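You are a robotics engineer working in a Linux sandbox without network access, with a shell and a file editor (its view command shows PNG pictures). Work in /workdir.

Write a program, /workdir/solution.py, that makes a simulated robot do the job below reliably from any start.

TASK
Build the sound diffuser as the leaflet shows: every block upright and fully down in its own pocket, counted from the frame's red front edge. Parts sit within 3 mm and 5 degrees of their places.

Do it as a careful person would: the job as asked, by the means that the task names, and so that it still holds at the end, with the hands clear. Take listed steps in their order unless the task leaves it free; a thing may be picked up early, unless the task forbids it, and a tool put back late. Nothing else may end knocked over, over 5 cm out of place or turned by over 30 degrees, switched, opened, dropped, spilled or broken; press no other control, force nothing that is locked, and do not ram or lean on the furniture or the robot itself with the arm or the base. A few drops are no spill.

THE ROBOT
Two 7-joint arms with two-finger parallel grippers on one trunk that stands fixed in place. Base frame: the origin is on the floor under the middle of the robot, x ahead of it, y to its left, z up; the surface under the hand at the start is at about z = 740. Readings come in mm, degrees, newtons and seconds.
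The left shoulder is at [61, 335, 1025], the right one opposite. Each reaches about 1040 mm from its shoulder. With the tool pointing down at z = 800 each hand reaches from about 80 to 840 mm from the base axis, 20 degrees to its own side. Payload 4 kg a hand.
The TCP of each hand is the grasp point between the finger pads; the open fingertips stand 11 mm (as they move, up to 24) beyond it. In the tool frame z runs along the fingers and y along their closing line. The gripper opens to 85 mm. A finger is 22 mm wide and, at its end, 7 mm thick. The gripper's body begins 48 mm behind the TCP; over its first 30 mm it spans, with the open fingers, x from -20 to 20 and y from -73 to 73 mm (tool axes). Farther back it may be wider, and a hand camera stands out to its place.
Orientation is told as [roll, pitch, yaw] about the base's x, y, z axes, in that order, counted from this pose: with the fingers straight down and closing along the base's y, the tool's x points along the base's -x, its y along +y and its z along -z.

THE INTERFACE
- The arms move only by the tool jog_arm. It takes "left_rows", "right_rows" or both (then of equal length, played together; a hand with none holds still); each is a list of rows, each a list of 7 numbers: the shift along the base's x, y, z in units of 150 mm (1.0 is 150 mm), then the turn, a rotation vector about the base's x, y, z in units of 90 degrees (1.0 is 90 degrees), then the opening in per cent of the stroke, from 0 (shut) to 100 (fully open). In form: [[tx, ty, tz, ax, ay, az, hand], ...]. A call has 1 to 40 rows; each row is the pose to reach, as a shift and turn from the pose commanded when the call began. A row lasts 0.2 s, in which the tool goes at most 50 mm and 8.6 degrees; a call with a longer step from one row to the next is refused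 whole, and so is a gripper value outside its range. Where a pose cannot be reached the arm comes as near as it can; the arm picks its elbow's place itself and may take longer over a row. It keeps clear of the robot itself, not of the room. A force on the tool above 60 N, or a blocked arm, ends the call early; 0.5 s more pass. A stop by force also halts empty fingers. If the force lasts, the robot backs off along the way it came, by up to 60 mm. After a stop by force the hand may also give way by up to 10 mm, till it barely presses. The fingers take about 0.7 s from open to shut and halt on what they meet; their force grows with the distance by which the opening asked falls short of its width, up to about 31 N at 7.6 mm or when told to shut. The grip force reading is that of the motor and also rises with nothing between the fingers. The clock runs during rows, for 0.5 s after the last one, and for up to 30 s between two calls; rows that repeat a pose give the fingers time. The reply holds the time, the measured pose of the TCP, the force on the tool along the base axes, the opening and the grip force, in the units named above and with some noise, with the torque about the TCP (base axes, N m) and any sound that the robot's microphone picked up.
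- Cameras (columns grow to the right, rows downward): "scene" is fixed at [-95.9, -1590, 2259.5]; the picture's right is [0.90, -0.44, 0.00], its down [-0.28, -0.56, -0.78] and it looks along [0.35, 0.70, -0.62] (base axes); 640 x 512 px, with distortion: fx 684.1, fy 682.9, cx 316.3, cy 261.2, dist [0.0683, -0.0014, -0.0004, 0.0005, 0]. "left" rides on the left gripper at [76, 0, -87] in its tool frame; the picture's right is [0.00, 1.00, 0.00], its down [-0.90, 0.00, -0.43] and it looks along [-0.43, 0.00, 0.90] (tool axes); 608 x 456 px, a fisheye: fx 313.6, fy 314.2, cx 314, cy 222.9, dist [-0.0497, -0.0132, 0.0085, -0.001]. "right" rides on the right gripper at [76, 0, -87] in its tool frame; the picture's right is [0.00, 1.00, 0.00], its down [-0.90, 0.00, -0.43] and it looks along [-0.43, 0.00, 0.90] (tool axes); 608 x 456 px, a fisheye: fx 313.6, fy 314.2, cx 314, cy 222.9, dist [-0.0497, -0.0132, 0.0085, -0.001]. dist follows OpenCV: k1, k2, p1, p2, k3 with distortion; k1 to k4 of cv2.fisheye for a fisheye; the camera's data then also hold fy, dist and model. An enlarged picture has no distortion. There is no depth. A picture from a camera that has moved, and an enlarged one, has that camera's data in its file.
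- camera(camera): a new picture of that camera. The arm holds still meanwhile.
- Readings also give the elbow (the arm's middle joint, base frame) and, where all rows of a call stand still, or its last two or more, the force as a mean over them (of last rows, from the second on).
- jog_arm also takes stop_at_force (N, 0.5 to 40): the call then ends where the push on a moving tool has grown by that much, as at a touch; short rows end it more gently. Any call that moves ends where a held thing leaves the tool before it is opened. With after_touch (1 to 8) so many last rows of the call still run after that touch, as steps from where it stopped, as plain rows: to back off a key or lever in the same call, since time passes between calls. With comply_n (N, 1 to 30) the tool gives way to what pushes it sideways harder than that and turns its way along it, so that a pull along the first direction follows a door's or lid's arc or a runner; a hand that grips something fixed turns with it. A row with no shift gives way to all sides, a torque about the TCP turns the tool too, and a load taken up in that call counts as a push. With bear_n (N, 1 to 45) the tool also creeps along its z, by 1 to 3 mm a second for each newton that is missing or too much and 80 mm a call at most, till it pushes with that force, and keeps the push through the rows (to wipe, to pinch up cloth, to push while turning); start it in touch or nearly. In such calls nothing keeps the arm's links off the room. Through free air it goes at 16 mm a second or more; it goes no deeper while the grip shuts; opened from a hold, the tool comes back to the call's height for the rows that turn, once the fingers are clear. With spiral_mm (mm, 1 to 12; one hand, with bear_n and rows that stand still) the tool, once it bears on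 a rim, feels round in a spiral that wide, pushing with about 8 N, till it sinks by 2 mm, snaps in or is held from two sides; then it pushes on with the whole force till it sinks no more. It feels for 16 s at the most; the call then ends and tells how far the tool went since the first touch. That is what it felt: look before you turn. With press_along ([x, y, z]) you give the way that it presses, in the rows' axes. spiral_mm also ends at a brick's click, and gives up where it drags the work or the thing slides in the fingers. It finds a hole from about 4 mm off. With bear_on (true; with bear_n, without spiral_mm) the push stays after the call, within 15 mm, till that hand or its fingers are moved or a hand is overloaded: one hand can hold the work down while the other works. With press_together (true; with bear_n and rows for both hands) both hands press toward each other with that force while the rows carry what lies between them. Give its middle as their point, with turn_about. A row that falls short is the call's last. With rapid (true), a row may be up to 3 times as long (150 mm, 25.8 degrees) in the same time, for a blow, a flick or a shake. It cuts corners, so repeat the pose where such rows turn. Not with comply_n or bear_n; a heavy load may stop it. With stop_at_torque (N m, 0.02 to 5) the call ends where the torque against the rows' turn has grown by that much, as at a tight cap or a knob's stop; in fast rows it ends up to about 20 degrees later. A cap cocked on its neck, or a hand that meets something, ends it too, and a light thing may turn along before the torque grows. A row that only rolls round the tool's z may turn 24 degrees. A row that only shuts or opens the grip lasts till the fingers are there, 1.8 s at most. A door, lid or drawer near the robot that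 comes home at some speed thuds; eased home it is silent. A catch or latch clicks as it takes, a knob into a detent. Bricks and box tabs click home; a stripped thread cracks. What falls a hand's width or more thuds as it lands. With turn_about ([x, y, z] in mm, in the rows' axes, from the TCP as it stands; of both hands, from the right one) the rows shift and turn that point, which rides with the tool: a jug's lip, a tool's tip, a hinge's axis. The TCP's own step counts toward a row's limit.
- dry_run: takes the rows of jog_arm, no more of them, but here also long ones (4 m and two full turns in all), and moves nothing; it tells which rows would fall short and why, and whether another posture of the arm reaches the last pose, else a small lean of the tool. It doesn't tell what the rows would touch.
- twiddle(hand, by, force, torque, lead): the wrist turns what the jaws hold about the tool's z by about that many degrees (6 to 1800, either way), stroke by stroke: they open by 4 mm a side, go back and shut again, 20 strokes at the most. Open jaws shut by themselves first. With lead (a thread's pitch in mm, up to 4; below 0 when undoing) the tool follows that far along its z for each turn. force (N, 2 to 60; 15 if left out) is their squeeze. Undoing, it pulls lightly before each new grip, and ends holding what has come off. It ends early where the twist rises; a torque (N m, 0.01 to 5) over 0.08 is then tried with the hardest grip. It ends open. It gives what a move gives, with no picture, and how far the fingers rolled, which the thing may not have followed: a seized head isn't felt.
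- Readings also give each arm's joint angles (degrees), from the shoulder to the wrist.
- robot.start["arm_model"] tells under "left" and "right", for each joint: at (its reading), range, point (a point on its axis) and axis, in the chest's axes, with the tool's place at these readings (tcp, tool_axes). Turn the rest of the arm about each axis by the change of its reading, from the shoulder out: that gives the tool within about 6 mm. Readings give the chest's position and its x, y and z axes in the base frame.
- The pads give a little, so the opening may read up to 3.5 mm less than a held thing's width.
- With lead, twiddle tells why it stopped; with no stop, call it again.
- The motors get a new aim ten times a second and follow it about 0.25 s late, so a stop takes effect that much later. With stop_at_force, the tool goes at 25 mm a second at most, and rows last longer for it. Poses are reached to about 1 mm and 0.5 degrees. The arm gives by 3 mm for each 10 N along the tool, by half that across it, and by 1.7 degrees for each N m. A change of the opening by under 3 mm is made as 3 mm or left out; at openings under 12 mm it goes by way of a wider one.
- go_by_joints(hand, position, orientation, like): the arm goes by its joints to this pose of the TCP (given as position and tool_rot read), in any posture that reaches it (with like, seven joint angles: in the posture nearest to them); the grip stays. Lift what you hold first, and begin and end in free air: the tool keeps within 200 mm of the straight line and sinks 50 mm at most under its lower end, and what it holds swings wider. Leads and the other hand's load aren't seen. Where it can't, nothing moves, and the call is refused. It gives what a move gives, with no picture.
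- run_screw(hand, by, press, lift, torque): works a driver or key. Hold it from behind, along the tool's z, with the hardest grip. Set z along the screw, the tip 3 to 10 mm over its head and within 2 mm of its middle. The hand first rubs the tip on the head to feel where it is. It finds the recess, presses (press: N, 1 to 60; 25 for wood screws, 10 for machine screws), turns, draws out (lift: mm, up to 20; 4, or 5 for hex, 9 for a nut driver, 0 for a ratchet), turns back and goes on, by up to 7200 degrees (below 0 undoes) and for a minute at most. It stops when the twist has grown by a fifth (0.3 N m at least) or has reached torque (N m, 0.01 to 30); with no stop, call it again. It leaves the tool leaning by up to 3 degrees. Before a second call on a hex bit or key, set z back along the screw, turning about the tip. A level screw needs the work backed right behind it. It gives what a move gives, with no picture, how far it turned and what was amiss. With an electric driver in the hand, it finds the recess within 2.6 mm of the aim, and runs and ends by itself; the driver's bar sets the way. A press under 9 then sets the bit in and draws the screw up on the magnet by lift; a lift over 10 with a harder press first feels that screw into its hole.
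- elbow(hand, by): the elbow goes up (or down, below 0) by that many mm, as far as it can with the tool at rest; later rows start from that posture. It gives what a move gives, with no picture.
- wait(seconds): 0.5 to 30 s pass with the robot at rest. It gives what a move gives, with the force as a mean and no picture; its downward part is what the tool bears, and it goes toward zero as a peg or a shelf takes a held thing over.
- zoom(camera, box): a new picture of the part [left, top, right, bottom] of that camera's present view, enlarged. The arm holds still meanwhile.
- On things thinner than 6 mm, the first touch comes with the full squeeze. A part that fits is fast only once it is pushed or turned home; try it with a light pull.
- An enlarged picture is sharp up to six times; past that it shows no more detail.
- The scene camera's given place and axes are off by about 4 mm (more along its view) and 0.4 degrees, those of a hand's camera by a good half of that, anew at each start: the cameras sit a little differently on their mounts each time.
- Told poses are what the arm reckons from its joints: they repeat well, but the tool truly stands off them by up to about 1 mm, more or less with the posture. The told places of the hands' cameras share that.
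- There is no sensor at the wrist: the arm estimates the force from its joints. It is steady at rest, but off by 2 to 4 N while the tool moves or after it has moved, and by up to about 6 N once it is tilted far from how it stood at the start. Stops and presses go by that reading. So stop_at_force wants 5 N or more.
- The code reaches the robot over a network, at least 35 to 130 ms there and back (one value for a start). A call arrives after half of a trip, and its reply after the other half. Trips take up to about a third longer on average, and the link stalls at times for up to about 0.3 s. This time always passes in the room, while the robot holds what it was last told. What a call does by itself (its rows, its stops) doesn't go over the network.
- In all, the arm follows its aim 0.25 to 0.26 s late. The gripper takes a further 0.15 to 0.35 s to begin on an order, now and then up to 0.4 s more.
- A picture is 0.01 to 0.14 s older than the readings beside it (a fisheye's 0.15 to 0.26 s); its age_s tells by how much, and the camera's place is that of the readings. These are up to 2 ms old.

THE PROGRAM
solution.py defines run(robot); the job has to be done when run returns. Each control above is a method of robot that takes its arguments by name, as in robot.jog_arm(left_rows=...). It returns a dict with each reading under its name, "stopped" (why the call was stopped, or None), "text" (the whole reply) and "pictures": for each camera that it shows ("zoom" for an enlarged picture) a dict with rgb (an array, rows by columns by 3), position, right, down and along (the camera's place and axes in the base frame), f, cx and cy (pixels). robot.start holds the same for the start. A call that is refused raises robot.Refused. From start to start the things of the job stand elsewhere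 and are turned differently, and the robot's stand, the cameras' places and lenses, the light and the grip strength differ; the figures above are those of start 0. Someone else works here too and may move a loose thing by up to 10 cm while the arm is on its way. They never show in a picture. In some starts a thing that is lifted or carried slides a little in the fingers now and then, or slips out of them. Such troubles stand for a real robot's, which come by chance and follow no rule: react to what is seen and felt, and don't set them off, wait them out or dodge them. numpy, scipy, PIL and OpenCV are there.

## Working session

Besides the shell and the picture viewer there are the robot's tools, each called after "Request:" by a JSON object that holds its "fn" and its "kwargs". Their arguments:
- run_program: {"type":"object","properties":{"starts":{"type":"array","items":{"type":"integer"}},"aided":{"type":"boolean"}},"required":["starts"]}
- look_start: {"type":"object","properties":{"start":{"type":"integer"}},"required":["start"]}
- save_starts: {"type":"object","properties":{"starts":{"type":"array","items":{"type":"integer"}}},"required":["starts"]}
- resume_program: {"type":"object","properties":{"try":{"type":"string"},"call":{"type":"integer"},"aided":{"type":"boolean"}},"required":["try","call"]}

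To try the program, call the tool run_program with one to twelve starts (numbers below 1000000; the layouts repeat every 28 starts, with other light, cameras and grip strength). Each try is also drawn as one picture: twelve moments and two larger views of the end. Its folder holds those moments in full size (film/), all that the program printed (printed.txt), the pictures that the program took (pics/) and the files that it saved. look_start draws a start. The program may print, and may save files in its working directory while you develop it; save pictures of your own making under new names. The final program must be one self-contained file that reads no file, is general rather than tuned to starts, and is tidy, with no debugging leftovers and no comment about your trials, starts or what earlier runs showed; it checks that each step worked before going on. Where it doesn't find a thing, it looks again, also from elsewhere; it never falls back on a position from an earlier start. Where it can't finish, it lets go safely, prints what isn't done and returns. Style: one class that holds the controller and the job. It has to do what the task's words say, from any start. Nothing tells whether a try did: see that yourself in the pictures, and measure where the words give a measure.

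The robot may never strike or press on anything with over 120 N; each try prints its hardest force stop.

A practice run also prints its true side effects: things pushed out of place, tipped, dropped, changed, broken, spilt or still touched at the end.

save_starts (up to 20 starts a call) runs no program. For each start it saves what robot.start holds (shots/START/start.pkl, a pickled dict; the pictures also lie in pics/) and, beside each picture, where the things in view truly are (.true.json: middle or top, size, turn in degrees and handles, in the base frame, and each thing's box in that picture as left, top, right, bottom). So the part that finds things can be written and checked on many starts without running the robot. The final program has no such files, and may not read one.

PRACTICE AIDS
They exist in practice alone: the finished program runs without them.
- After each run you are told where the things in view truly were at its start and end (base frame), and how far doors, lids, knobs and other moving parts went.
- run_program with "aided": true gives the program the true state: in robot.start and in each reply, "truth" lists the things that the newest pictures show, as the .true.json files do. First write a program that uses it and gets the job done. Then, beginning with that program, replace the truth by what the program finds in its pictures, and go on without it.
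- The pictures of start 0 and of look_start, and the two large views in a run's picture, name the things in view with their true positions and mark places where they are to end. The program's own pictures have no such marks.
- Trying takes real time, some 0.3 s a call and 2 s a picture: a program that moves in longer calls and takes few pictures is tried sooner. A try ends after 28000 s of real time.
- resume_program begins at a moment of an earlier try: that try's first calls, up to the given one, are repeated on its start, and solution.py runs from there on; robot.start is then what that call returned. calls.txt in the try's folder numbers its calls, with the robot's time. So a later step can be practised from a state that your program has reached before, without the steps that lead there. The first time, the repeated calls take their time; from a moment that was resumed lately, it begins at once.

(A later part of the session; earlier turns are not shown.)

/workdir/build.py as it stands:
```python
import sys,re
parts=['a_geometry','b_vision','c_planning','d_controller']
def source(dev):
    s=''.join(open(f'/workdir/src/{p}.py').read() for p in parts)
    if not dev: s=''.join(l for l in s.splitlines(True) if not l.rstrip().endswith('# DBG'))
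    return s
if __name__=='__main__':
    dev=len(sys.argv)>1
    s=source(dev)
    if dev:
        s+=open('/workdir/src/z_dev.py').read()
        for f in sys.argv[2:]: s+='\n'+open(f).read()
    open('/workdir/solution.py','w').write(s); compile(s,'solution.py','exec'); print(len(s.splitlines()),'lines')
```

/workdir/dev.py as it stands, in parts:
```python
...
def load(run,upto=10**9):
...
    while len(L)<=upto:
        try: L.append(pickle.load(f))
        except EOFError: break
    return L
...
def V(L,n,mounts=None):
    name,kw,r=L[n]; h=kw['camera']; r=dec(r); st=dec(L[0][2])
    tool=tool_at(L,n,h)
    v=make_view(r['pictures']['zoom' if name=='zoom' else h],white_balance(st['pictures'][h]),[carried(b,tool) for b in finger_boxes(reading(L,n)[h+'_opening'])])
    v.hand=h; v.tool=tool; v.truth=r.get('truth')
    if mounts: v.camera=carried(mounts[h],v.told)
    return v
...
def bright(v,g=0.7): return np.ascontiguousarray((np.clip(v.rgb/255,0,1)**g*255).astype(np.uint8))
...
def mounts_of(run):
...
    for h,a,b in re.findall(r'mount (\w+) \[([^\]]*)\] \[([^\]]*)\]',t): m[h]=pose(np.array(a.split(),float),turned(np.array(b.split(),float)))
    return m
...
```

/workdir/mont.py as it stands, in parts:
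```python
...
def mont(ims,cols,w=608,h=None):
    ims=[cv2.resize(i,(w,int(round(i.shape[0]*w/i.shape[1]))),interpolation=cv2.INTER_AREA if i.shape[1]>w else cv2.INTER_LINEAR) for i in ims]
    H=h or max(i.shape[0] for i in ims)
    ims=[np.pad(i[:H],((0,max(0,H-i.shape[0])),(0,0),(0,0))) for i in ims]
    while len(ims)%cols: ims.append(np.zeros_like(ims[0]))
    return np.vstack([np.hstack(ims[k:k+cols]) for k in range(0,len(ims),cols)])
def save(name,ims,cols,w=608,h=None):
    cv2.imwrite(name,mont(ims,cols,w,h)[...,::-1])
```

```bash
cd /workdir; cat src/b_vision.py | sed -n 331,581p; cat dev.py show.sh
```

```text
            rows.append(np.column_stack([-twist_rows(traced, view.camera.centre) @ np.kron(np.eye(2), view.told.axes),
                                         twist_rows(traced, frame.centre)]))
            traces.append(traced)
        step, _ = robust_step(np.concatenate(rows), np.concatenate(traces), max(reach, 5), offset, spread)
        mount, frame, offset = twisted(mount, step[:6]), twisted(frame, step[6:]), offset + step
    return mount


# ---------------------------------------------------------------- searching the table

def area_round(point, reach):
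    return point[0] - reach, point[0] + reach, point[1] - reach, point[1] + reach


def table_grid(area, spacing):
    xs, ys = np.arange(area[0], area[1], spacing), np.arange(area[2], area[3], spacing)
    return np.stack(np.meshgrid(xs, ys, [TABLE], indexing="ij"), -1)[:, :, 0]


def mapped(views, grid, heights, images):
    """The sum of what all views show at the grid's points, lifted to each of the heights."""
    total = 0.0
    for view, height in itertools.product(views, heights):
        points = grid + UP * height
        steep = ramp(-unit(points - view.camera.centre)[..., 2], 0.45, 0.8)
        total = total + sample(np.dstack(images(view.colours)), project(view, points)) * steep[..., None]
    return (total / len(heights)).astype(np.float32)


def stencil(rectangle, heading, spacing):
    """A filter kernel that averages over a turned rectangle (left, right, front, back)."""
    size = int(np.hypot(np.abs(rectangle[:2]).max(), np.abs(rectangle[2:]).max()) / spacing) + 1
    steps = np.arange(-size, size + 1) * spacing
    local = np.stack(np.meshgrid(steps, steps, indexing="ij"), -1) @ turned(UP * heading)[:2, :2]
    inside = np.minimum(local - rectangle[::2], rectangle[1::2] - local).min(-1)
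    kernel = ramp(inside, -spacing / 2, spacing / 2).astype(np.float32)
    return kernel / kernel.sum()


def averaged(image, rectangle, heading, spacing):
    return cv2.filter2D(image, -1, stencil(np.array(rectangle), heading, spacing), borderType=cv2.BORDER_CONSTANT)


def peaks(scores, headings, grid, least, apart):
    """Places and headings of the score's peaks, the best first."""
    scores = np.array(scores)
    best = scores.max(0)
    spots = np.argwhere((best == maximum_filter(best, apart)) & (best > least))
    return [(grid[i, j], headings[scores[:, i, j].argmax()]) for i, j in sorted(spots, key=lambda s: -best[tuple(s)])]


def table_borders(views):
    """The sides of the table's top as far as it was seen, each as an outward normal and an offset."""
    grid, votes = table_grid(TABLE_AREA, 10), 0.0
    for view in views:
        clear = ~hidden(grid.reshape(-1, 3), view.camera.centre, [grown(box, 3) for box in view.cover])
        bare, seen = np.moveaxis(mapped([view], grid, [0], lambda c: [c["table"], c["any"]]), -1, 0)
        votes = votes + (bare - 0.4 * seen) * clear.reshape(bare.shape)
    count, parts = cv2.connectedComponents(cv2.morphologyEx(np.uint8(votes > 0.02), cv2.MORPH_OPEN, np.ones((3, 3))))
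    return ConvexHull(grid[parts == max(range(1, count), key=lambda part: (parts == part).sum())][:, :2]).equations


def find_frame(views, area, filled, others=()):
    """The frame, known by its red edge beside a board that hides the table; None if it isn't seen."""
    spacing, headings = 4.0, np.arange(0, 360, 3.0)
    grid = table_grid(area, spacing)
    red, bare, wood = np.moveaxis(mapped(views, grid, [FLOOR], lambda c: [c["red"], c["table"], c["wood"]]), -1, 0)
    total = red + bare + wood + 0.3
    scores = [averaged(red / total, RED_EDGE, heading, spacing)
              + averaged((0.5 * wood - bare) / total, BOARD, heading, spacing) for heading in headings]
    fits = [fit_frame(pose(centre, turned(UP * heading)), filled, views, list(others), reaches=(12, 8, 4, 3))
            for centre, heading in peaks(scores, headings, grid, 0.15, 15)[:3]]
    fits = [frame for frame in fits if frame.visible > 100 and frame.support > 0.3]
    return max(fits, key=lambda frame: frame.support, default=None)


def standing_guesses(views, kind):
    """Places on the table where the views' colours suit a standing block."""
    spacing, height = 3.0, HEIGHTS[kind]
    grid = table_grid(TABLE_AREA, spacing)
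    own, bare = np.moveaxis(mapped(views, grid, [height, height, height / 2, 2],
                                   lambda c: [c[kind], c["table"]]), -1, 0)
    share = own / (own + bare + 0.25)
    square, headings = np.array([-SIDE, SIDE] * 2) / 2, np.arange(0, 90, 9.0)
    scores = [1.6 * averaged(share, square, heading, spacing)
              - 0.9 * averaged(share, square * 1.4, heading, spacing) for heading in headings]
    return [block_at(kind, centre + UP * height / 2, turned(UP * heading))
            for centre, heading in peaks(scores, headings, grid, 0.5, 9)[:20]]


def overlapping(block, boxes):
    return clearance(skin(grown(block, -4), 10), boxes) < 0


def find_standing(views, known):
    """The blocks that stand on the table, besides the known boxes."""
    guesses = [guess for kind in HEIGHTS for guess in standing_guesses(views, kind) if not overlapping(guess, known)]
    found = []
    for least in (0.7, 0.55, 0.45):
        guesses = [fit_block(guess, views, known + found) for guess in guesses if not overlapping(guess, found)]
        for guess in sorted(guesses, key=lambda block: -block.support):
            if guess.support > least and guess.visible > 25 and not overlapping(guess, known + found):
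                found.append(guess)
    return found


# ---------------------------------------------------------------- finding a block that has fallen

def with_evidence(view, kind, known, borders):
    """Adds to a view how far each pixel sees, and how much it speaks for or against a block that isn't known yet."""
    eye, rays, shape = view.camera.centre, pixel_rays(view), view.rgb.shape[:2]
    depth = (eye[2] - TABLE) / np.maximum(-rays[:, 2], 0.05)
    beyond = ((eye + depth[:, None] * rays)[:, :2] @ borders[:, :2].T + borders[:, 2]).max(1) > -15
    behind = np.where(beyond, "any", "table").astype(object)
    for box in known + view.cover:
        box, way = grown(box, 2 if box.kind in (kind, "any") else 0), box.centre - eye
        aimed = np.flatnonzero((rays @ way) ** 2 > way @ way - box.half @ box.half)
        distance = entries(eye, rays[aimed], box)
        nearer = distance < depth[aimed]
        depth[aimed[nearer]], behind[aimed[nearer]] = distance[nearer], box.kind
    own, hue, behind = view.colours[kind], view.colours["hue"], behind.reshape(shape)
    if kind == "cream":
        wood = (behind == "wood") & (view.colours["wood"] > 0.5)
        if wood.sum() > 1000:
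            own = np.where(behind == "wood", own * ramp(hue - np.median(hue[wood]), 1.5, 5), own)
    evidence = own * ~np.isin(behind, (kind, "any")) - 0.7 * (1 - own)
    return changed(view, colours={**view.colours, kind: own.astype(np.float32)},
                   depth=depth.reshape(shape).astype(np.float32),
                   evidence=cv2.GaussianBlur(evidence.astype(np.float32), (0, 0), 1.2))


def evidence_at(view, points):
    pixels = project(view, points)
    unhidden = np.linalg.norm(points - view.camera.centre, axis=-1) < sample(view.depth, pixels) + 2
    return sample(view.evidence, pixels) * unhidden * in_picture(view, points)


def pose_scores(views, half, centres, axes):
    """For many poses of a block, the area of evidence that its silhouette covers, as a mean over the views."""
    spots = np.array(list(itertools.product(np.linspace(-0.82, 0.82, 5), repeat=2)))
    scores = 0.0
    for view, axis in itertools.product(views, range(3)):
        cosines = (unit(view.camera.centre - centres) * axes[:, :, axis]).sum(1)
        face = np.insert(spots, axis, 0, axis=1) + np.sign(cosines)[:, None, None] * np.eye(3)[axis]
        evidence = evidence_at(view, centres[:, None] + (face * half) @ axes.transpose(0, 2, 1))
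        evidence = np.maximum(evidence, -ramp(np.abs(cosines), GLARE - 0.1, GLARE + 0.1)[:, None])
        scores = scores + evidence.mean(1) * np.abs(cosines) * 4 * half.prod() / half[axis]
    sunk = np.maximum(TABLE - centres[:, 2] + np.abs(axes[:, 2]) @ half, 0)
    return scores / len(views) - 30 * sunk


def likely_poses(views, kind, near):
    """The poses round a point that suit the evidence best, found by a random search that narrows down."""
    random, half = np.random.default_rng(0), block_at(kind, near, np.eye(3)).half
    centres = near + random.normal(size=(2000, 3)) * [8, 8, 14]
    axes = Rotation.from_quat(random.normal(size=(2000, 4))).as_matrix()
    best = np.argsort(-pose_scores(views, half, centres, axes))[:30]
    for step in np.geomspace(5, 0.7, 16):
        jolts = random.normal(size=(30, 20, 6)) * step * (np.arange(20) > 0)[:, None]
        centres = (centres[best, None] + jolts[..., :3]).reshape(-1, 3)
        axes = turned(2 * jolts[..., 3:].reshape(-1, 3)) @ np.repeat(axes[best], 20, axis=0)
        scores = pose_scores(views, half, centres, axes)
        best = 20 * np.arange(30) + scores.reshape(30, 20).argmax(1)
    return [block_at(kind, centres[index], axes[index]) for index in best[np.argsort(-scores[best])[:8]]]


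def laid_flat(block):
    """The block resting on the table, on the face that is nearest to it."""
    axis = np.abs(block.axes[2]).argmax()
    normal = block.axes[:, axis] * np.sign(block.axes[2, axis])
    return changed(block, centre=np.array([*block.centre[:2], TABLE + block.half[axis]]),
                   axes=Rotation.align_vectors([UP], [normal])[0].as_matrix() @ block.axes)


def fit_fallen(views, kind, near, known):
    """The block in any pose round a point, with the area of the evidence for it."""
    fits = []
    for guess in likely_poses(views, kind, near):
        fits.append(fit_block(guess, views, known, (3, 3, 3, 6, 6, 6), reaches=(4, 3, 2, 1.5)))
        if np.less(apart(fits[-1], laid_flat(fits[-1])), (10, 20)).all():
            fits += [refit_block(stance, views, known) for stance in stances(laid_flat(fits[-1]))]
    areas = pose_scores(views, fits[0].half, *(np.array([getattr(block, key) for block in fits])
                                               for key in ("centre", "axes")))
    return max((changed(block, area=area) for block, area in zip(fits, areas)),
               key=lambda block: block.area / SIDE ** 2 + block.support + 0.2 * on_table(block) - overlapping(block, known))


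def find_fallen(views, area, kind, known, borders):
    """A block of the kind that isn't among the known boxes, in any pose, on the table or on other things; or None."""
    views = [with_evidence(view, kind, known, borders) for view in views]
    grid, heights = table_grid(area, 6), np.arange(20, 150, 12)
    votes = [cv2.blur(sum(evidence_at(view, grid + UP * height) for view in views), (5, 5)) for height in heights]
    found = []
    for spot, height in peaks(votes, heights, grid, 0.4, 11)[:4]:
        patch = skin(pose(spot + UP * height, np.eye(3), half=np.full(3, 10.0)), 5)[None]
        witnesses = sorted(views, key=lambda view: -np.abs(evidence_at(view, patch)).sum() / apart(view.camera, pose(spot, np.eye(3)))[0])
        block = fit_fallen(witnesses[:5], kind, spot + UP * height, known)
        dbg("  fallen", kind, spot + UP * height, block.centre, tilt_of(block), block.area, block.support, block.visible, on_table(block))  # DBG
        if block.area > 350 and block.support > 0.4:
            found.append(block)
    return max(found, key=lambda block: block.area * block.support, default=None)


# ---------------------------------------------------------------- the leaflet

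def quadrilaterals(view):
    """The four-cornered drawings in a picture without distortion, told from the paper by darkness or by colour."""
    grey = view.rgb[..., 2]
    paper = cv2.blur(cv2.dilate(cv2.medianBlur(grey, 5), np.ones((61, 61), np.uint8)), (61, 61))
    inks = [grey < share * paper for share in (0.8, 0.7, 0.6)]
    inks += [cv2.morphologyEx(np.uint8(view.colours["strength"] > least), cv2.MORPH_CLOSE, np.ones((5, 5)))
             for least in (0.18, 0.24, 0.3)]
    for ink, thin in itertools.product(inks, (7, 13)):
        ink = cv2.morphologyEx(np.uint8(ink), cv2.MORPH_OPEN, np.ones((thin, thin)))
        ink = cv2.morphologyEx(ink, cv2.MORPH_CLOSE, np.ones((3, 3)))
        for contour in cv2.findContours(ink, cv2.RETR_LIST, cv2.CHAIN_APPROX_NONE)[0]:
            hull = cv2.convexHull(contour)
            quad = cv2.approxPolyDP(hull, 0.03 * cv2.arcLength(hull, True), True)
            if len(quad) == 4 and cv2.contourArea(quad) > max(3000, 0.9 * cv2.contourArea(hull)):
                yield quad[:, 0].astype(np.float32)


def read_plan(view):
    """The leaflet's view from above: which kind goes in which pocket, and the drawing's corner rays."""
    left, right, front, back = BOARD
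    board = np.float32([[left, front], [left, back], [right, back], [right, front]])
    patch = np.stack(np.meshgrid(*[np.linspace(-12, 12, 5)] * 2), -1).reshape(-1, 2)
    spots = np.array([pocket_middle(cell)[:2] + patch for cell in CELLS])
    edge = np.column_stack([np.linspace(-110, 110, 25), np.full(25, np.mean(RED_EDGE[2:]))])[None]
    kinds, best = list(HEIGHTS), None
    for quad, quarter in itertools.product(quadrilaterals(view), range(4)):
        quad = np.roll(quad, quarter, axis=0)
        mapping = cv2.getPerspectiveTransform(board, quad)
        red = sample(view.colours["red"], cv2.perspectiveTransform(edge, mapping)).mean()
        pixels = cv2.perspectiveTransform(spots, mapping)
        votes = np.array([sample(view.colours[kind], pixels).mean(1) for kind in kinds])
        ranked = np.sort(votes, axis=0)
        sureness = min(red, (ranked[-1] - ranked[-2]).min())
        if sureness > (best.sureness if best else 0.25) and len(set(votes.argmax(0))) == len(kinds):
            rays = unit(np.column_stack([(quad - view.middle) / view.focal, np.ones(4)]) @ view.camera.axes.T)
            best = SimpleNamespace(plan={cell: kinds[index] for cell, index in zip(CELLS, votes.argmax(0))},
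                                   sureness=sureness, eye=view.camera.centre, rays=rays)
    return best


def nearest_point(eyes, rays):
    """The point that lies nearest to all the lines."""
    across = [np.eye(3) - np.outer(ray, ray) for ray in rays]
    return np.linalg.solve(sum(across) + 1e-9 * np.eye(3), sum(part @ eye for part, eye in zip(across, eyes)))


import sys,pickle,traceback,time,os,glob
sys.path.insert(0,'/workdir')
import build,mont
exec(build.source(True))
np.set_printoptions(suppress=True,precision=2,linewidth=200)
def dbg(*a): print(*[round(float(x),2) if isinstance(x,(float,np.floating)) else x for x in a])
def load(run,upto=10**9):
    f=open(glob.glob(f'/workdir/runs/{run}/log.pkl')[0],'rb'); L=[]
    while len(L)<=upto:
        try: L.append(pickle.load(f))
        except EOFError: break
    return L
def dec(r):
    r=dict(r)
    if r.get('pictures'): r['pictures']={k:{**p,'rgb':cv2.imdecode(p['rgb'],1)} for k,p in r['pictures'].items()}
    return r
def reading(L,n):
    while 'left_position' not in L[n][2]: n-=1
    return L[n][2]
def tool_at(L,n,h):
    r=reading(L,n); return pose(r[h+'_position'],Rotation.from_euler('xyz',r[h+'_tool_rot'],degrees=True).as_matrix()@TOOL_AT_ZERO)
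def V(L,n,mounts=None):
    name,kw,r=L[n]; h=kw['camera']; r=dec(r); st=dec(L[0][2])
    tool=tool_at(L,n,h)
    v=make_view(r['pictures']['zoom' if name=='zoom' else h],white_balance(st['pictures'][h]),[carried(b,tool) for b in finger_boxes(reading(L,n)[h+'_opening'])])
    v.hand=h; v.tool=tool; v.truth=r.get('truth')
    if mounts: v.camera=carried(mounts[h],v.told)
    return v
PAL={'cream':(255,255,150),'orange':(255,120,0),'teal':(0,220,200),'brown':(150,0,200),'red':(255,0,0),'table':(40,60,140)}
def paint(v):
    o=sum(v.colours[k][...,None]*np.array(c) for k,c in PAL.items())+np.maximum(v.colours['wood']-v.colours['cream'],0)[...,None]*np.array([90,130,30])
    return np.clip(o,0,255).astype(np.uint8)
def bright(v,g=0.7): return np.ascontiguousarray((np.clip(v.rgb/255,0,1)**g*255).astype(np.uint8))
def draw(im,v,parts,blockers=(),reach=1.5,s=1):
    t=trace(v,parts,reach,list(blockers))
    for row,p in zip(t,project(v,t[:,:3])):
        ok=row[8]*(abs(row[6])<2*row[7])
        cv2.circle(im,(int(round(p[0]*s)),int(round(p[1]*s))),2,(0,255,0) if ok>.5 else (255,255,0) if row[8]>.5 else (255,0,255),-1)
    return im
def true_block(t):
    k=t['name'].split()[0]; return block_at(k,t['centre'],turned(UP*t['yaw']))
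class Diverged(BaseException): pass
class Replay:
    class Refused(Exception): pass
    def __init__(s,L,n=0): s.L=L; s.n=n; s.start=dec(L[0][2])
    def __getattr__(s,name):
        def call(**kw):
            s.n+=1
            if s.n>=len(s.L) or s.L[s.n][0]!=name: raise Diverged(s.n,name)
            r=s.L[s.n][2]
            if 'refused' in r: raise s.Refused(r['refused'])
            if name in('camera','zoom'): print(f'[{s.n}]',end='')
            return dec(r)
        return call
import re
def mounts_of(run):
    t=open(glob.glob(f'/workdir/runs/{run}/debug.txt')[0]).read(); m={}
    for h,a,b in re.findall(r'mount (\w+) \[([^\]]*)\] \[([^\]]*)\]',t): m[h]=pose(np.array(a.split(),float),turned(np.array(b.split(),float)))
    return m
PLAN={(c,3-r):{'o':'orange','b':'brown','c':'cream','t':'teal'}[k] for r,row in enumerate(['obcto','tcbob','ctobc','botct']) for c,k in enumerate(row)}
def wire(im,v,b,col=(0,255,0),s=1):
    C=corners(b)
    for i in range(8):
        for k in (1,2,4):
            if i&k==0:
                p=project(v,C[i]+np.linspace(0,1,5)[:,None]*(C[i|k]-C[i]))
                cv2.polylines(im,[np.int32((p+.5)*s*16)],False,col,1,cv2.LINE_AA,4)
    return im
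def builder(run,frame,filled=None,leaflet=None):
    L=load(run,0); b=DiffuserBuilder(Replay(L)); b.frame=frame; b.plan=PLAN; b.filled=dict(filled or {})
    if leaflet is not None:
        n=unit(np.array([-.85,-.03,.52])); r=unit(np.cross(UP,n)); b.leaflet=[carried(slab(*LEAFLET),pose(ORIGIN.centre,np.column_stack([r,np.cross(n,r),n])))]; b.leaflet[0].centre=np.array(leaflet,float)
    b.spots=sorted(table_grid(SPARE_AREA,50).reshape(-1,3),key=lambda s:np.linalg.norm(s-HANDY)); return b
def show(way): t=way.tool; return f"cost {way.cost:.1f} op {way.opening} pitch {np.degrees(np.arcsin(t.axes[2,0])):.0f} roll {np.degrees(np.arcsin(t.axes[2,1])):.0f} head {bearing(t.axes[:,0]):.0f} at {t.centre} stand {can_stand_up(way.grip)}"
#!/bin/bash
# condensed debug log: only what is out of the ordinary
grep -v -E '^(\[[0-9]+\])*  (look|width|grip|slide|hover|low|insert 0 0 gap -?[0-2]\.)' runs/$1/debug.txt | grep -v -E '^ +(File|self|\^|~|try|return|if|for)' | grep -v -E '  seat .* (0\.[5-9][0-9]?|1\.0) [0-9]+ free' | grep -v -E 'mount|plan \(|^leaflet|^missing \[\]|straighten [lr]|supports|frame \(' | sed -E 's/^(\[[0-9]+\])*(\[[0-9]+\])/\2/; s/stopped in row [0-9]+ \((left|right) hand\): the force on the tool changed by as [a-z]*/touch/; s/np.float[0-9]*//g' | grep -v 'the held thing left' | python3 -c "
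import sys,re
prev=None
def r(m):
    x=float(m.group(0)); return str(int(round(x))) if abs(x)>=10 else '%.2g'%x
for l in sys.stdin:
    l=re.sub(r'\[ ','[',re.sub(r' +',' ',re.sub(r'-?\d+\.\d*',r,l.rstrip()))).replace(' ]',']').replace('True','T').replace('False','F')[:150]
    normal=re.match(r'(\[\d+\])?\d+ \w+ \[.*-> \(',l)
    if normal and '$2'=='': prev=l; continue
    if prev is not None: print(prev); prev=None
    print(l)
"; tail -n 2 runs/$1/printed.txt | cut -c1-200
```

```bash
cd /workdir; ./show.sh 018_start13 | cut -c1-220 | tail -150
```

```text
touch [515 20 919]
touch [515 21 919]
touch [515 21 918]
touch [515 21 918]
 set down [380 -50 790] 0 -1.5 8 -90
[758]missing []
1186 brown [379 -51 790] -> (2, 2) right 18 0 0 6 2.2
1215 brown [445 128 760] -> None left -32 0 0 None 2.9
touch [611 150 803]
 set down [630 150 790] 0 1.2 58 0
[796]1252 brown [630 150 790] -> (0, 0) left 25 0 0 6 2.3
touch [510 20 919]
touch [510 21 919]
touch [510 20 919]
touch [510 20 919]
 set down [530 150 790] 0 -0.97 25 0
[847]missing []
1335 brown [528 151 790] -> (0, 0) left 18 0 0 -84 2.4
touch [515 24 919]
touch [515 25 919]
touch [514 24 919]
touch [515 24 918]
 set down [430 100 790] 0 -1.5 18 0
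[897]missing []
1420 brown [430 100 790] -> (0, 0) right 18 0 90 6 2.3
touch [513 20 920]
touch [512 21 919]
touch [512 25 916]
touch [513 20 918]
 set down [430 -150 790] 0 -3.3 18 0
[946]missing []
1500 brown [431 -149 790] -> (0, 0) right 8 0 0 6 2.2
touch [515 18 916]
touch [516 19 916]
touch [515 20 916]
 set down [380 50 790] 0 -0.66 8 90
[997]missing []
1591 brown [378 49 790] -> (0, 0) right 25 0 90 6 2.5
 set down [430 100 790] 0 -2.8 25 90
[1044]missing []
1679 brown [428 99 790] -> (0, 0) left 8 0 0 -84 2.6
touch [515 17 872]
 insert 0 0 gap 7 [0.7, 0.9, 0.7]
touch [515 20 872]
 insert 0 0 gap 9.7 [0.2, -0.9, 1.8]
touch [515 19 872]
 insert 1.3 0 gap 9.1 [0.8, -0.9, -0.4]
touch [515 22 872]
 insert -1.3 0 gap 10 [-0.2, 0.6, -0.2]
touch [516 21 872]
 insert 0 1.3 gap 9.8 [-0.4, 0.2, 2.3]
touch [515 21 872]
 insert 0 -1.3 gap 10 [2, 0, 1.1]
touch [428 100 846]
 set down [430 100 790] 0 2 8 0
[1100]gone brown [430 100 790] 0.24 34 0.86 0.06
[1110] fallen brown [408 110 760] [369 107 760] 90 233 0.17 23 T
missing ['brown']
[1119] fallen brown [418 100 772] [412 100 790] 0 892 0.66 108 T
found brown [412 100 790] 0 0.66 T
1788 brown [412 100 790] -> (0, 0) left 25 0 -1 -84 2.8
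touch [514 24 918]
touch [514 23 918]
touch [514 24 917]
touch [515 22 872]
 insert 0 0 gap 7.8 [0, 0.1, 1.4]
touch [515 23 872]
 insert 0 0 gap 8 [0.5, -0.2, 1]
touch [515 22 872]
 insert 1.3 0 gap 8.1 [0.4, -0.4, 2.2]
touch [514 25 872]
 insert -1.3 0 gap 8.2 [-0.1, 0.3, 2.7]
touch [516 25 871]
 insert 0 1.3 gap 8.5 [-0.1, 0, 1.9]
touch [514 24 871]
 insert 0 -1.3 gap 6.4 [0.8, 0, 1.2]
 set down [530 150 790] 0 -1.4 25 0
[1191]gone brown [530 150 790] 0.22 36 0.45 0.3
[1201] fallen brown [516 145 760] [508 180 760] 90 1448 0.44 122 T
 fallen brown [510 187 772] [508 180 760] 90 1448 0.44 122 T
found brown [508 180 760] 90 0.44 T
1909 brown [508 180 760] -> None left -32 0 -86 None 2.5
[1206]gone brown [508 180 760] 0.22 62 1 0
[1216] fallen brown [514 144 832] [508 150 790] 0 1459 0.76 142 T
found brown [508 150 790] 0 0.76 T
1934 brown [508 150 790] -> (0, 0) left 33 0 0 6 2.9
short left [506 18 884] 4.8 1.4 [56, 33, 9.4, 106, 47, 31, -94]
touch [507 15 875]
 insert 0 0 gap 8.2 [-0.1, 0.1, 2.1]
 set down [530 150 790] 0 -1.6 33 0
[1255]missing []
1995 brown [530 156 790] -> (0, 0) right 33 0 1 7 3
touch [506 18 886]
short right [507 13 882] 5.8 1.2 [65, 33, 22, 108, 33, 17, -72]
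short right [506 13 885] 4.1 0.86 [65, 33, 24, 109, 33, 16, -72]
touch [507 9.8 876]
 insert 0 0 gap 11 [-1.6, 1.5, -1.2]
 set down [430 100 790] 0 -1.4 33 90
[1300]frame not shown 0.19 1151
2067 brown [429 99 790] -> (0, 0) right 18 0 89 9 2.2
touch [509 4.7 895]
short right [510 1.6 883] 5.6 1.6 [49, 33, 12, 96, 2.3, 36, -32]
touch [510 -0.1 876]
 insert 0 0 gap 9.5 [-1.2, -0.7, 1.7]
 set down [430 -150 790] 0 -1.3 18 0
[1347]missing []
2146 brown [430 -145 790] -> (0, 0) right 8 0 0 11 2.1
touch [514 0.9 886]
short right [514 -4.8 880] 5.2 1.3 [30, 38, -11, 86, 13, 50, -36]
short right [514 -4.9 883] 4.4 0.9 [30, 38, -11, 86, 13, 50, -36]
touch [515 -8.1 875]
 insert 0 0 gap 11 [-1.9, 1.6, 0.8]
 set down [380 50 790] 0 -0.45 8 90
[1405]missing []
2249 brown [378 49 790] -> (0, 0) right 18 0 90 13 2.1
touch [508 -20 892]
short right [509 -23 883] 4.9 1.1 [36, 31, -3.4, 100, 15, 33, -36]
touch [509 -23 876]
 insert 0 0 gap 10 [-2, 1.5, 0.9]
 set down [430 50 790] 0 -1.7 18 90
[1461]missing []
2342 brown [427 52 790] -> (0, 0) right 8 0 91 15 2.3
short right [515 -27 883] 6.2 1.3 [31, 36, -5.7, 89, 6.8, 48, -24]
touch [515 -31 875]
 insert 0 0 gap 9.2 [-1.1, 0, 0.4]
 set down [430 50 790] 0 -2.1 8 90
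[1504]frame not shown 0.27 1117
2411 brown [432 47 790] -> (0, 0) right 18 0 89 18 2.1
touch [511 -43 918]
touch [512 -43 918]
touch [511 -43 918]
touch [512 -42 918]
 set down [480 50 790] 0 -2.8 18 0
[1552]missing []
2487 brown [482 47 790] -> (0, 0) left 18 0 1 -72 2.2
touch [514 -35 918]
touch [514 -35 918]
touch [514 -34 917]
touch [514 -34 916]
 set down [480 50 790] 0 -1.5 18 0
[1602]missing []
2572 brown [482 50 790] -> (0, 0) right 25 0 2 18 2.2
touch [513 -37 896]
Traceback (most recent call last):
SystemError: dev limit


clock 2597.8 real 2620
```

```bash
cd /workdir; ./show.sh 018_start13 | cut -c1-220 | head -90; ls runs/018_start13 runs/018_start13/film
```

```text
119 cream [479 310 757] -> (1, 2) left 18 0 6 6 2.6
[83]INJECT drop cream [-46 25 135] 1
[96] fallen cream [563 -18 772] [566 -21 772] 5.3 1407 0.64 102 F
found cream [566 -21 772] 5.3 0.64 F
163 cream [566 -21 772] -> None right 15 0 5 None 1.6
touch [372 -51 786]
 set down [380 -50 757] 0 -0.66 20 0
221 cream [417 193 757] -> (1, 2) left 8 0 -29 6 2.8
 seat cream [0.04 0.19 -0.18] 0.49 29 free [-0.09 0.24 -0.76] 0.57 0.55
288 cream [412 371 757] -> (0, 1) left 8 0 -68 6 4
 seat cream [0.23 0.58 -0.36] 0.38 29 free [-15 -0.05 -15] 89 0.63
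450 orange [569 -314 768] -> (2, 1) right 18 0 6 6 1.7
[300]INJECT drop orange [-3.4 -23 146] 9
[312] fallen orange [579 -118 784] [574 -98 787] 60 2110 0.78 141 F
found orange [574 -98 787] 60 0.78 F
481 orange [574 -98 787] -> None left 40 0 -84 None 3.9
touch [388 150 809]
 set down [380 150 768] 0 -1 -20 0
[358]558 teal [571 -457 779] -> (4, 0) right 18 0 -25 6 1.6
[370]INJECT drop teal [95 -70 158] 10
[381] fallen teal [512 -66 820] [510 -81 804] 64 2121 0.85 159 F
found teal [510 -81 804] 64 0.85 F
587 teal [510 -81 804] -> None left 0 -12 -65 None 3.4
 set down [380 -150 779] 0 -1.6 62 -90
755 teal [380 -147 779] -> (2, 0) right 8 0 1 6 2.6
[516] seat orange [0.05 -0.3 0.01] 0.36 81 free [-0.16 -0.86 2.3] 1.8 0.42
786 brown [753 -104 790] -> (4, 2) right 25 0 16 6 1.7
INJECT shift [-53 -3.5 0]
814 brown [653 -270 790] -> (3, 1) right 18 0 -36 6 2.1
frame not shown 0.06 410
845 brown [563 352 790] -> (0, 0) left 18 0 -18 6 2.1
[573]INJECT drop brown [-90 -68 186] 17
[587] fallen brown [382 149 760] [347 167 760] 90 1287 0.91 101 T
found brown [347 167 760] 90 0.91 T
888 brown [675 112 790] -> (0, 0) left 18 0 -6 6 2.1
touch [512 21 919]
touch [512 21 919]
touch [513 21 919]
touch [512 20 919]
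 set down [530 150 790] 0 -1.2 18 0
[639]missing []
1013 brown [529 150 790] -> (0, 0) left 8 0 1 6 2.3
[674]INJECT drop brown [-90 -64 186] 18
[688] fallen brown [447 128 760] [443 129 760] 90 2836 0.8 198 T
 fallen brown [429 50 880] [417 25 899] 69 -132 0.23 62 F
found brown [443 129 760] 90 0.8 T
1051 brown [346 166 760] -> None left -32 0 -28 None 1.9
touch [610 150 804]
 set down [630 150 790] 0 2.1 58 0
[707]1098 brown [629 150 790] -> (0, 0) left 8 0 0 6 2.2
touch [515 20 919]
touch [515 21 919]
touch [515 21 918]
touch [515 21 918]
 set down [380 -50 790] 0 -1.5 8 -90
[758]missing []
1186 brown [379 -51 790] -> (2, 2) right 18 0 0 6 2.2
1215 brown [445 128 760] -> None left -32 0 0 None 2.9
touch [611 150 803]
 set down [630 150 790] 0 1.2 58 0
[796]1252 brown [630 150 790] -> (0, 0) left 25 0 0 6 2.3
touch [510 20 919]
touch [510 21 919]
touch [510 20 919]
touch [510 20 919]
 set down [530 150 790] 0 -0.97 25 0
[847]missing []
1335 brown [528 151 790] -> (0, 0) left 18 0 0 -84 2.4
touch [515 24 919]
touch [515 25 919]
touch [514 24 919]
touch [515 24 918]
 set down [430 100 790] 0 -1.5 18 0
[897]missing []
1420 brown [430 100 790] -> (0, 0) right 18 0 90 6 2.3
touch [513 20 920]
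touch [512 21 919]
touch [512 25 916]
touch [513 20 918]
 set down [430 -150 790] 0 -3.3 18 0
[946]missing []
1500 brown [431 -149 790] -> (0, 0) right 8 0 0 6 2.2
touch [515 18 916]
touch [516 19 916]
touch [515 20 916]
 set down [380 50 790] 0 -0.66 8 90
[997]missing []
1591 brown [378 49 790] -> (0, 0) right 25 0 90 6 2.5
 set down [430 100 790] 0 -2.8 25 90
[1044]missing []
runs/018_start13:
calls.txt
debug.txt
film
film.png
log.pkl
pics
printed.txt
solution.py

runs/018_start13/film:
00_0s.png
01_55s.png
02_119s.png
03_252s.png
04_392s.png
05_601s.png
06_827s.png
07_1020s.png
08_1260s.png
09_1728s.png
10_2131s.png
11_2602s.png
```

```bash
cd /workdir; grep -n -A22 '^888 brown' runs/018_start13/debug.txt | cut -c1-200; python3 - <<'E'
exec(open('dev.py').read())
run='018_start13'
L=load(run,720); m=mounts_of(run)
idx=[n for n in range(560,720) if L[n][0] in('camera','zoom')]
print([(n,L[n][0]) for n in idx])
E
```

```text
255:888 brown [675.47 111.65 790.  ] -> (0, 0) left 18 0 -6 6 2.06
256-straighten left [ 72 -27  98 106  19  47  22] [-18   7  -3 103  -6  50  18]
257-[594]  look [-1.19  2.37 -0.  ] 62.0
258-  width 40.0
259-[599]  grip [-0.54  0.17 -0.  ] 0.86 72
260-[602]  slide [-0.12  0.02 -0.77] 0.98 48
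261-  hover [-1.75 -0.14  0.3 ] 0.32
262-stopped in row 5 (left hand): the force on the tool changed by as much [511.8  20.7 918.9]
263-[608]  slide [-0.14 -0.04  0.01] 0.67 48
264-  hover [-0.13 -0.42  0.05] 0.04
265-stopped in row 5 (left hand): the force on the tool changed by as much [511.9  21.3 918.9]
266-[614]  slide [-0.1  -0.    0.42] 0.5 48
267-  hover [-0.1   0.74 -0.17] 0.01
268-stopped in row 5 (left hand): the force on the tool changed by as much [512.7  20.9 918.8]
269-[620]  slide [-0.03  0.03  0.93] 0.44 48
270-  hover [ 0.48 -0.57 -0.05] 0.05
271-stopped in row 5 (left hand): the force on the tool changed by as much [511.5  20.4 918.8]
272-  set down [530. 150. 790.] 0.0 -1.16 18 0
273-[630][632][634][637][639]missing []
274-978 brown [756.04  92.65 790.  ] -> (1, 3) left 25 0 -18 6 2.16
275-[644]  look [-0.68 -0.02 -0.  ] 62.0
276-  width 40.0
277-[649]  grip [ 0.08 -0.41 -0.  ] 0.88 67
[(565, 'camera'), (570, 'zoom'), (573, 'camera'), (578, 'camera'), (580, 'camera'), (583, 'camera'), (587, 'camera'), (594, 'camera'), (599, 'zoom'), (602, 'camera'), (608, 'camera'), (614, 'camera'), (620, 'camera'), (630, 'camera'), (632, 'camera'), (634, 'camera'), (637, 'camera'), (639, 'camera'), (644, 'camera'), (649, 'zoom'), (652, 'camera'), (656, 'zoom'), (661, 'zoom'), (666, 'camera'), (671, 'zoom'), (674, 'camera'), (679, 'camera'), (681, 'camera'), (684, 'camera'), (688, 'camera'), (694, 'camera'), (707, 'camera'), (713, 'camera'), (718, 'zoom')]
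```

```bash
cd /workdir; python3 - <<'E'
exec(open('dev.py').read())
run='018_start13'
L=load(run,720); m=mounts_of(run)
mont.save('/workdir/tmp/a.png',[bright(V(L,n,m)) for n in (573,578,580,583,587,602)],3,600)
E
```

```text
(no output)
```

View /workdir/tmp/a.png

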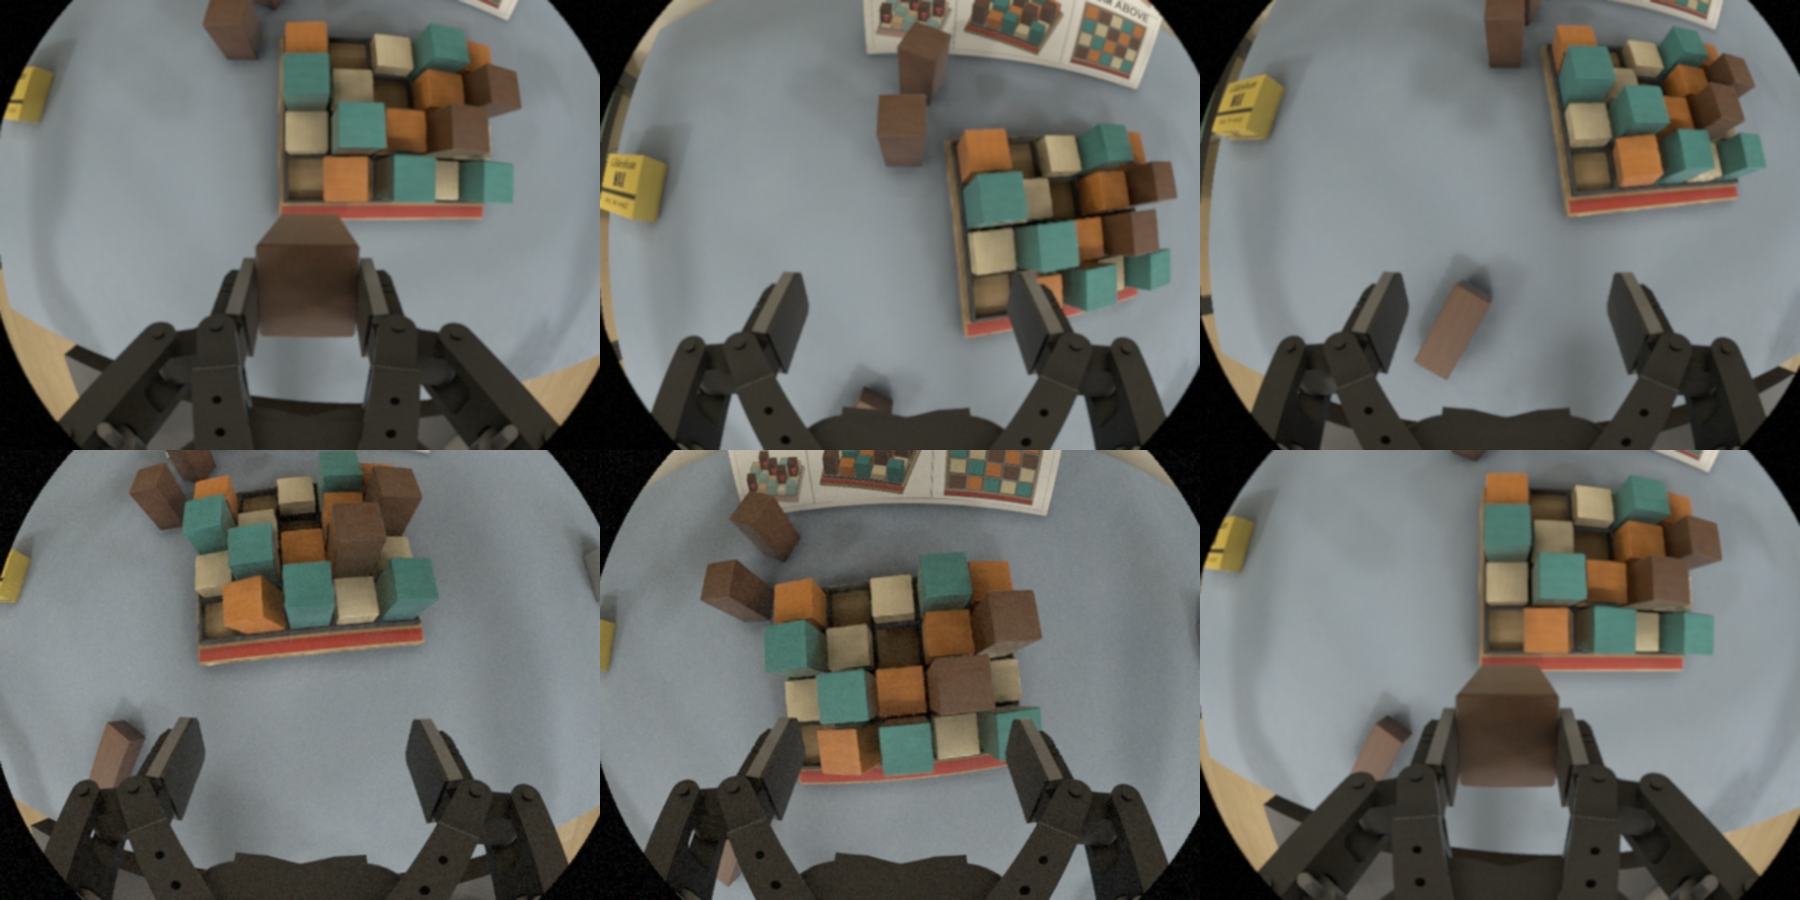

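```bash
cd /workdir; python3 - <<'E'
exec(open('dev.py').read())
run='018_start13'
L=load(run,720); m=mounts_of(run)
prev=None
for n in range(200,600):
    t=L[n][2].get('truth')
    if t:
        o=[x for x in t if x['name'].startswith('orange') and abs(x['centre'][0]-515)<25 and abs(x['centre'][1]+25)<25]
        if o:
            s=str(np.round(o[0]['centre'],0))
            if s!=prev: print(n,L[n][0],o[0]); prev=s
E
grep -h -A6 'DROPPED' runs/01[0238]_*/debug.txt | grep -E 'DROPPED|^found' | sed -E 's/\[[0-9]+\]//g' | cut -c1-110
```

```text
236 jog_arm {'name': 'orange diffuser block', 'centre': [521.0, -25.0, 887.0], 'size': [40.0, 40.0, 56.0], 'yaw': -85.0, 'tilt': 0, 'foot_top_z': [859.0, 915.0]}
237 jog_arm {'name': 'orange diffuser block', 'centre': [521.0, -25.0, 803.0], 'size': [40.0, 40.0, 56.0], 'yaw': -85.0, 'tilt': 0, 'foot_top_z': [775.0, 832.0]}
238 jog_arm {'name': 'orange diffuser block', 'centre': [521.0, -25.0, 804.0], 'size': [40.0, 40.0, 56.0], 'yaw': -85.0, 'tilt': 0, 'foot_top_z': [776.0, 832.0]}
240 jog_arm {'name': 'orange diffuser block', 'centre': [520.0, -25.0, 805.0], 'size': [40.0, 40.0, 56.0], 'yaw': -85.0, 'tilt': 0, 'foot_top_z': [777.0, 833.0]}
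241 jog_arm {'name': 'orange diffuser block', 'centre': [520.0, -25.0, 786.0], 'size': [40.0, 40.0, 56.0], 'yaw': -85.0, 'tilt': 0, 'foot_top_z': [758.0, 814.0]}
372 jog_arm {'name': 'orange diffuser block', 'centre': [519.0, -19.0, 790.0], 'size': [40.0, 40.0, 56.0], 'yaw': -84.0, 'tilt': 17, 'foot_top_z': [758.0, 823.0]}
390 jog_arm {'name': 'orange diffuser block', 'centre': [519.0, -17.0, 791.0], 'size': [40.0, 40.0, 56.0], 'yaw': -84.0, 'tilt': 24, 'foot_top_z': [757.0, 825.0]}
391 jog_arm {'name': 'orange diffuser block', 'centre': [519.0, -21.0, 790.0], 'size': [40.0, 40.0, 56.0], 'yaw': -84.0, 'tilt': 16, 'foot_top_z': [758.0, 822.0]}
DROPPED cream [ 610.9 -429.   897.6] 28.8
found cream [ 602.57 -449.09  757.  ] 0.0 0.99 True
DROPPED cream [ 765.  -133.8  899.2] 13.7
found cream [ 749.66 -108.31  786.77] 0.78 0.97 False
DROPPED cream [ 454.9 -143.4  893.6] 0.0
found cream [ 446.97 -155.83  757.  ] 0.0 1.0 True
DROPPED brown [693.5 230.5 932.6] 17.6
found brown [789.54 230.77 760.  ] 90.0 0.88 True
DROPPED cream [ 553.2 -399.6  899. ] 0.0
found cream [ 602.35 -360.42  760.  ] 90.0 0.93 True
DROPPED cream [577.1 349.6 899.2] 0.0
found cream [615.63 360.18 760.  ] 90.0 0.97 True
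DROPPED teal [ 661.  -166.3  942.6] 0.0
found teal [ 738.19 -232.54  760.  ] 90.0 0.95 True
DROPPED brown [824.2  81.  937.4] 5.2
found brown [922.95 124.7  760.  ] 90.0 0.85 True
DROPPED brown [ 725.2 -101.   955.5] 0.0
found brown [ 728.28 -105.76  807.78] 8.79 0.52 False
DROPPED brown [ 725.3 -102.6  979.1] 28.8
found brown [ 732.76 -109.03  808.28] 11.19 0.46 False
DROPPED brown [ 725.6 -102.6  943.6] 0.0
found brown [ 730.98 -108.1   809.53] 9.46 0.52 False
DROPPED cream [ 553.4 -400.1  870.2] 0.0
found cream [ 564.63 -446.7   757.  ] 0.0 0.99 True
DROPPED cream [ 560.6 -447.6  893.8] 0.0
found cream [ 577.88 -391.12  760.  ] 90.0 0.88 True
DROPPED cream [ 470.6 -242.7  907.8] 29.0
found cream [462.87 -38.64 757.  ] 0.0 0.92 True
DROPPED brown [764.  198.1 981.8] 0.0
found brown [772.   202.83 790.  ] 0.0 0.84 True
DROPPED brown [762.8 199.5 981.5] 5.6
found brown [724.49 147.03 773.75] 77.76 0.9 False
DROPPED teal [652.7 107.7 944.2] 28.8
found teal [719.22  69.46 760.  ] 90.0 0.91 True
DROPPED brown [680.2 295.7 982.8] 8.4
found brown [685.11 296.43 790.  ] 0.0 0.84 True
DROPPED teal [671.4 318.9 927.2] 20.3
found teal [650.66 399.6  760.  ] 90.0 0.85 True
DROPPED cream [ 566.6 -439.4  898.7] 18.7
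found cream [ 544.71 -506.69  757.  ] 0.0 0.81 True
DROPPED orange [ 550.6 -299.8  920.8] 22.8
found orange [ 545.33 -356.95  768.  ] 0.0 0.86 True
DROPPED teal [664.6 180.2 938.7] 0.0
found teal [609.51 215.19 760.  ] 90.0 0.8 True
DROPPED teal [ 544.6 -118.5  942.2] 28.3
found teal [ 528.65 -195.48  760.  ] 90.0 0.89 True
DROPPED orange [ 539.2 -130.6  920.7] 2.4
found orange [ 530.59 -128.47  768.  ] 0.0 0.87 True
DROPPED brown [634.7 111.  982.8] 0.0
found brown [602.66 190.66 760.  ] 90.0 0.99 True
DROPPED brown [766.3 199.9 982.3] 25.2
found brown [733.83 274.03 760.  ] 90.0 0.87 True
DROPPED teal [619.5 398.6 937.5] 7.9
found teal [651.35 493.42 760.  ] 90.0 0.85 True
DROPPED orange [ 638.1 -328.6  886.7] 0.0
found orange [ 621.79 -386.01  760.  ] 90.0 0.87 True
DROPPED orange [524.2   1.3 921.4] 27.6
DROPPED teal [ 705.  -515.9  942.4] 20.4
found teal [ 844.9  -542.65  760.  ] 90.0 0.84 True
DROPPED brown [478.9   0.9 963.4] 29.2
found brown [420.18 116.14 760.  ] 90.0 0.77 True
DROPPED brown [526.   50.8 938.9] 20.4
found brown [528.12  52.17 790.  ] 0.0 0.5 True
DROPPED orange [ 505.9 -312.1  891.8] 0.0
found orange [ 510.49 -312.7   768.  ] 0.0 0.72 True
DROPPED teal [ 777.2 -413.   942.8] 29.2
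found teal [ 713.28 -490.73  760.  ] 90.0 0.93 True
DROPPED teal [461.    1.1 862.7] 0.0
found teal [484.07   0.95 760.  ] 90.0 0.77 True
DROPPED teal [380.2 -87.6 916.9] 29.2
found teal [362.39  36.3  760.  ] 90.0 0.81 True
DROPPED teal [574.4 150.2 842.8] 16.4
found teal [654.6  157.76 760.  ] 90.0 0.98 True
DROPPED brown [ 473.1 -100.1  937.7] 29.2
found brown [ 477.32 -100.29  790.  ] 0.0 0.59 True
DROPPED cream [639.3 132.  864.1] 28.8
found cream [642.24 139.43 780.11] 20.7 0.99 False
DROPPED brown [693.4 230.1 965.6] 0.0
found brown [697.39 228.57 790.  ] 0.0 0.81 True
DROPPED brown [534.4 280.3 995.4] 0.0
found brown [307.63 172.74 770.72] 88.76 0.65 False
DROPPED cream [ 478.5 -324.5  888.4] 0.0
found cream [ 495.74 -311.8   757.  ] 0.0 0.99 True
DROPPED cream [443.7 248.9 897.8] 13.6
found cream [373.79 312.67 760.  ] 90.0 0.78 True
DROPPED cream [377.1 -49.  898.1] 29.3
DROPPED orange [ 366.5 -261.6  922.7] 15.2
found orange [ 291.95 -295.32  760.  ] 90.0 0.56 True
DROPPED teal [ 570.1 -452.7  961.5] 0.0
found cream [ 908.58 -245.09  766.04] 18.1 0.48 False
found teal [ 655.95 -403.3   760.  ] 90.0 0.81 True
DROPPED teal [ 378.6 -192.5  981.3] 23.1
found teal [ 444.35 -217.54  760.  ] 90.0 0.9 True
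DROPPED teal [632.6 278.5 967.5] 0.0
found teal [635.55 276.53 779.  ] 0.0 0.84 True
DROPPED teal [408.7  82.7 982.8] 0.0
found teal [460.32 135.04 760.  ] 90.0 0.95 True
DROPPED brown [557.3 353.4 929.6] 20.9
found brown [561.52 352.85 790.  ] 0.0 0.83 True
DROPPED brown [380.7 -13.9 871.4] 26.4
found brown [385.26  -4.03 760.  ] 90.0 0.84 True
```

```bash
cd /workdir; ./show.sh 018_start28 | cut -c1-160 | grep -n -B3 -A25 '854 -4' | head -70; grep -E '^leaflet|frame \(' runs/018_start28/debug.txt | cut -c1-200
```

```text
52- set down [480 0 790] 0 -2.7 16 0
53-1284 brown [742 127 790] -> (1, 3) left 33 0 -26 2 2.7
54-[796]INJECT drop brown [-69 74 186] 19
55:[808] fallen brown [841 -14 760] [854 -44 760] 90 1237 0.8 259 T
56:found brown [854 -44 760] 90 0.8 T
57-1315 teal [771 -94 797] -> None right 15 0 2 None 4.9
58- set down [480 0 779] 0 -1.6 15 0
59-[822]1351 orange [765 44 786] -> None left 15 12 5 None 4.7
60-touch [475 101 812]
61- set down [480 100 768] 0 2.1 15 0
62-[839]gone orange [480 100 768] 0.28 36 0.81 0.14
63-[848] fallen orange [480 100 760] [480 108 768] 0 1700 0.85 112 T
64- fallen orange [606 -152 760] [650 -159 760] 90 -0 0 1 T
65- fallen orange [600 -8 760] [611 -10 772] 76 297 0.37 62 F
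66- fallen orange [666 -86 880] [666 -58 891] 72 190 0.12 54 F
67-found orange [480 108 768] 0 0.85 T
68-1403 orange [773 -139 786] -> None right 0 -24 -16 None 8.2
69-[866] fallen orange [779 -139 808] [770 -139 787] 5.1 1542 0.9 103 F
70- fallen orange [629 4.7 856] [623 6.7 835] 40 366 0.57 62 F
71- fallen orange [713 -85 856] [713 -99 843] 68 593 0.31 95 F
72-found orange [770 -139 787] 5.1 0.9 F
73- in its pocket (4, 3)
74-1456 teal [719 42 797] -> None left 15 0 2 None 2.2
75-DROPPED teal [574 150 843] 16
76-[890] fallen teal [634 156 760] [655 158 760] 90 3805 0.98 223 T
77- fallen teal [640 156 760] [655 158 760] 90 3805 0.98 223 T
78- fallen teal [646 156 760] [655 158 760] 90 3805 0.98 223 T
79- fallen teal [652 156 760] [655 158 760] 90 3805 0.98 223 T
80-found teal [655 158 760] 90 0.98 T
81-1560 teal [480 1.1 779] -> (0, 2) left 25 0 1 2 2.4
[6][8][10][12][15][17][19][21]frame (array([702.55, -51.84, 740.  ]), np.float64(-87.68727209118983), np.float64(0.5762620321200127))
leaflet [936.45  29.11 864.12] [-0.85 -0.12  0.52]
```

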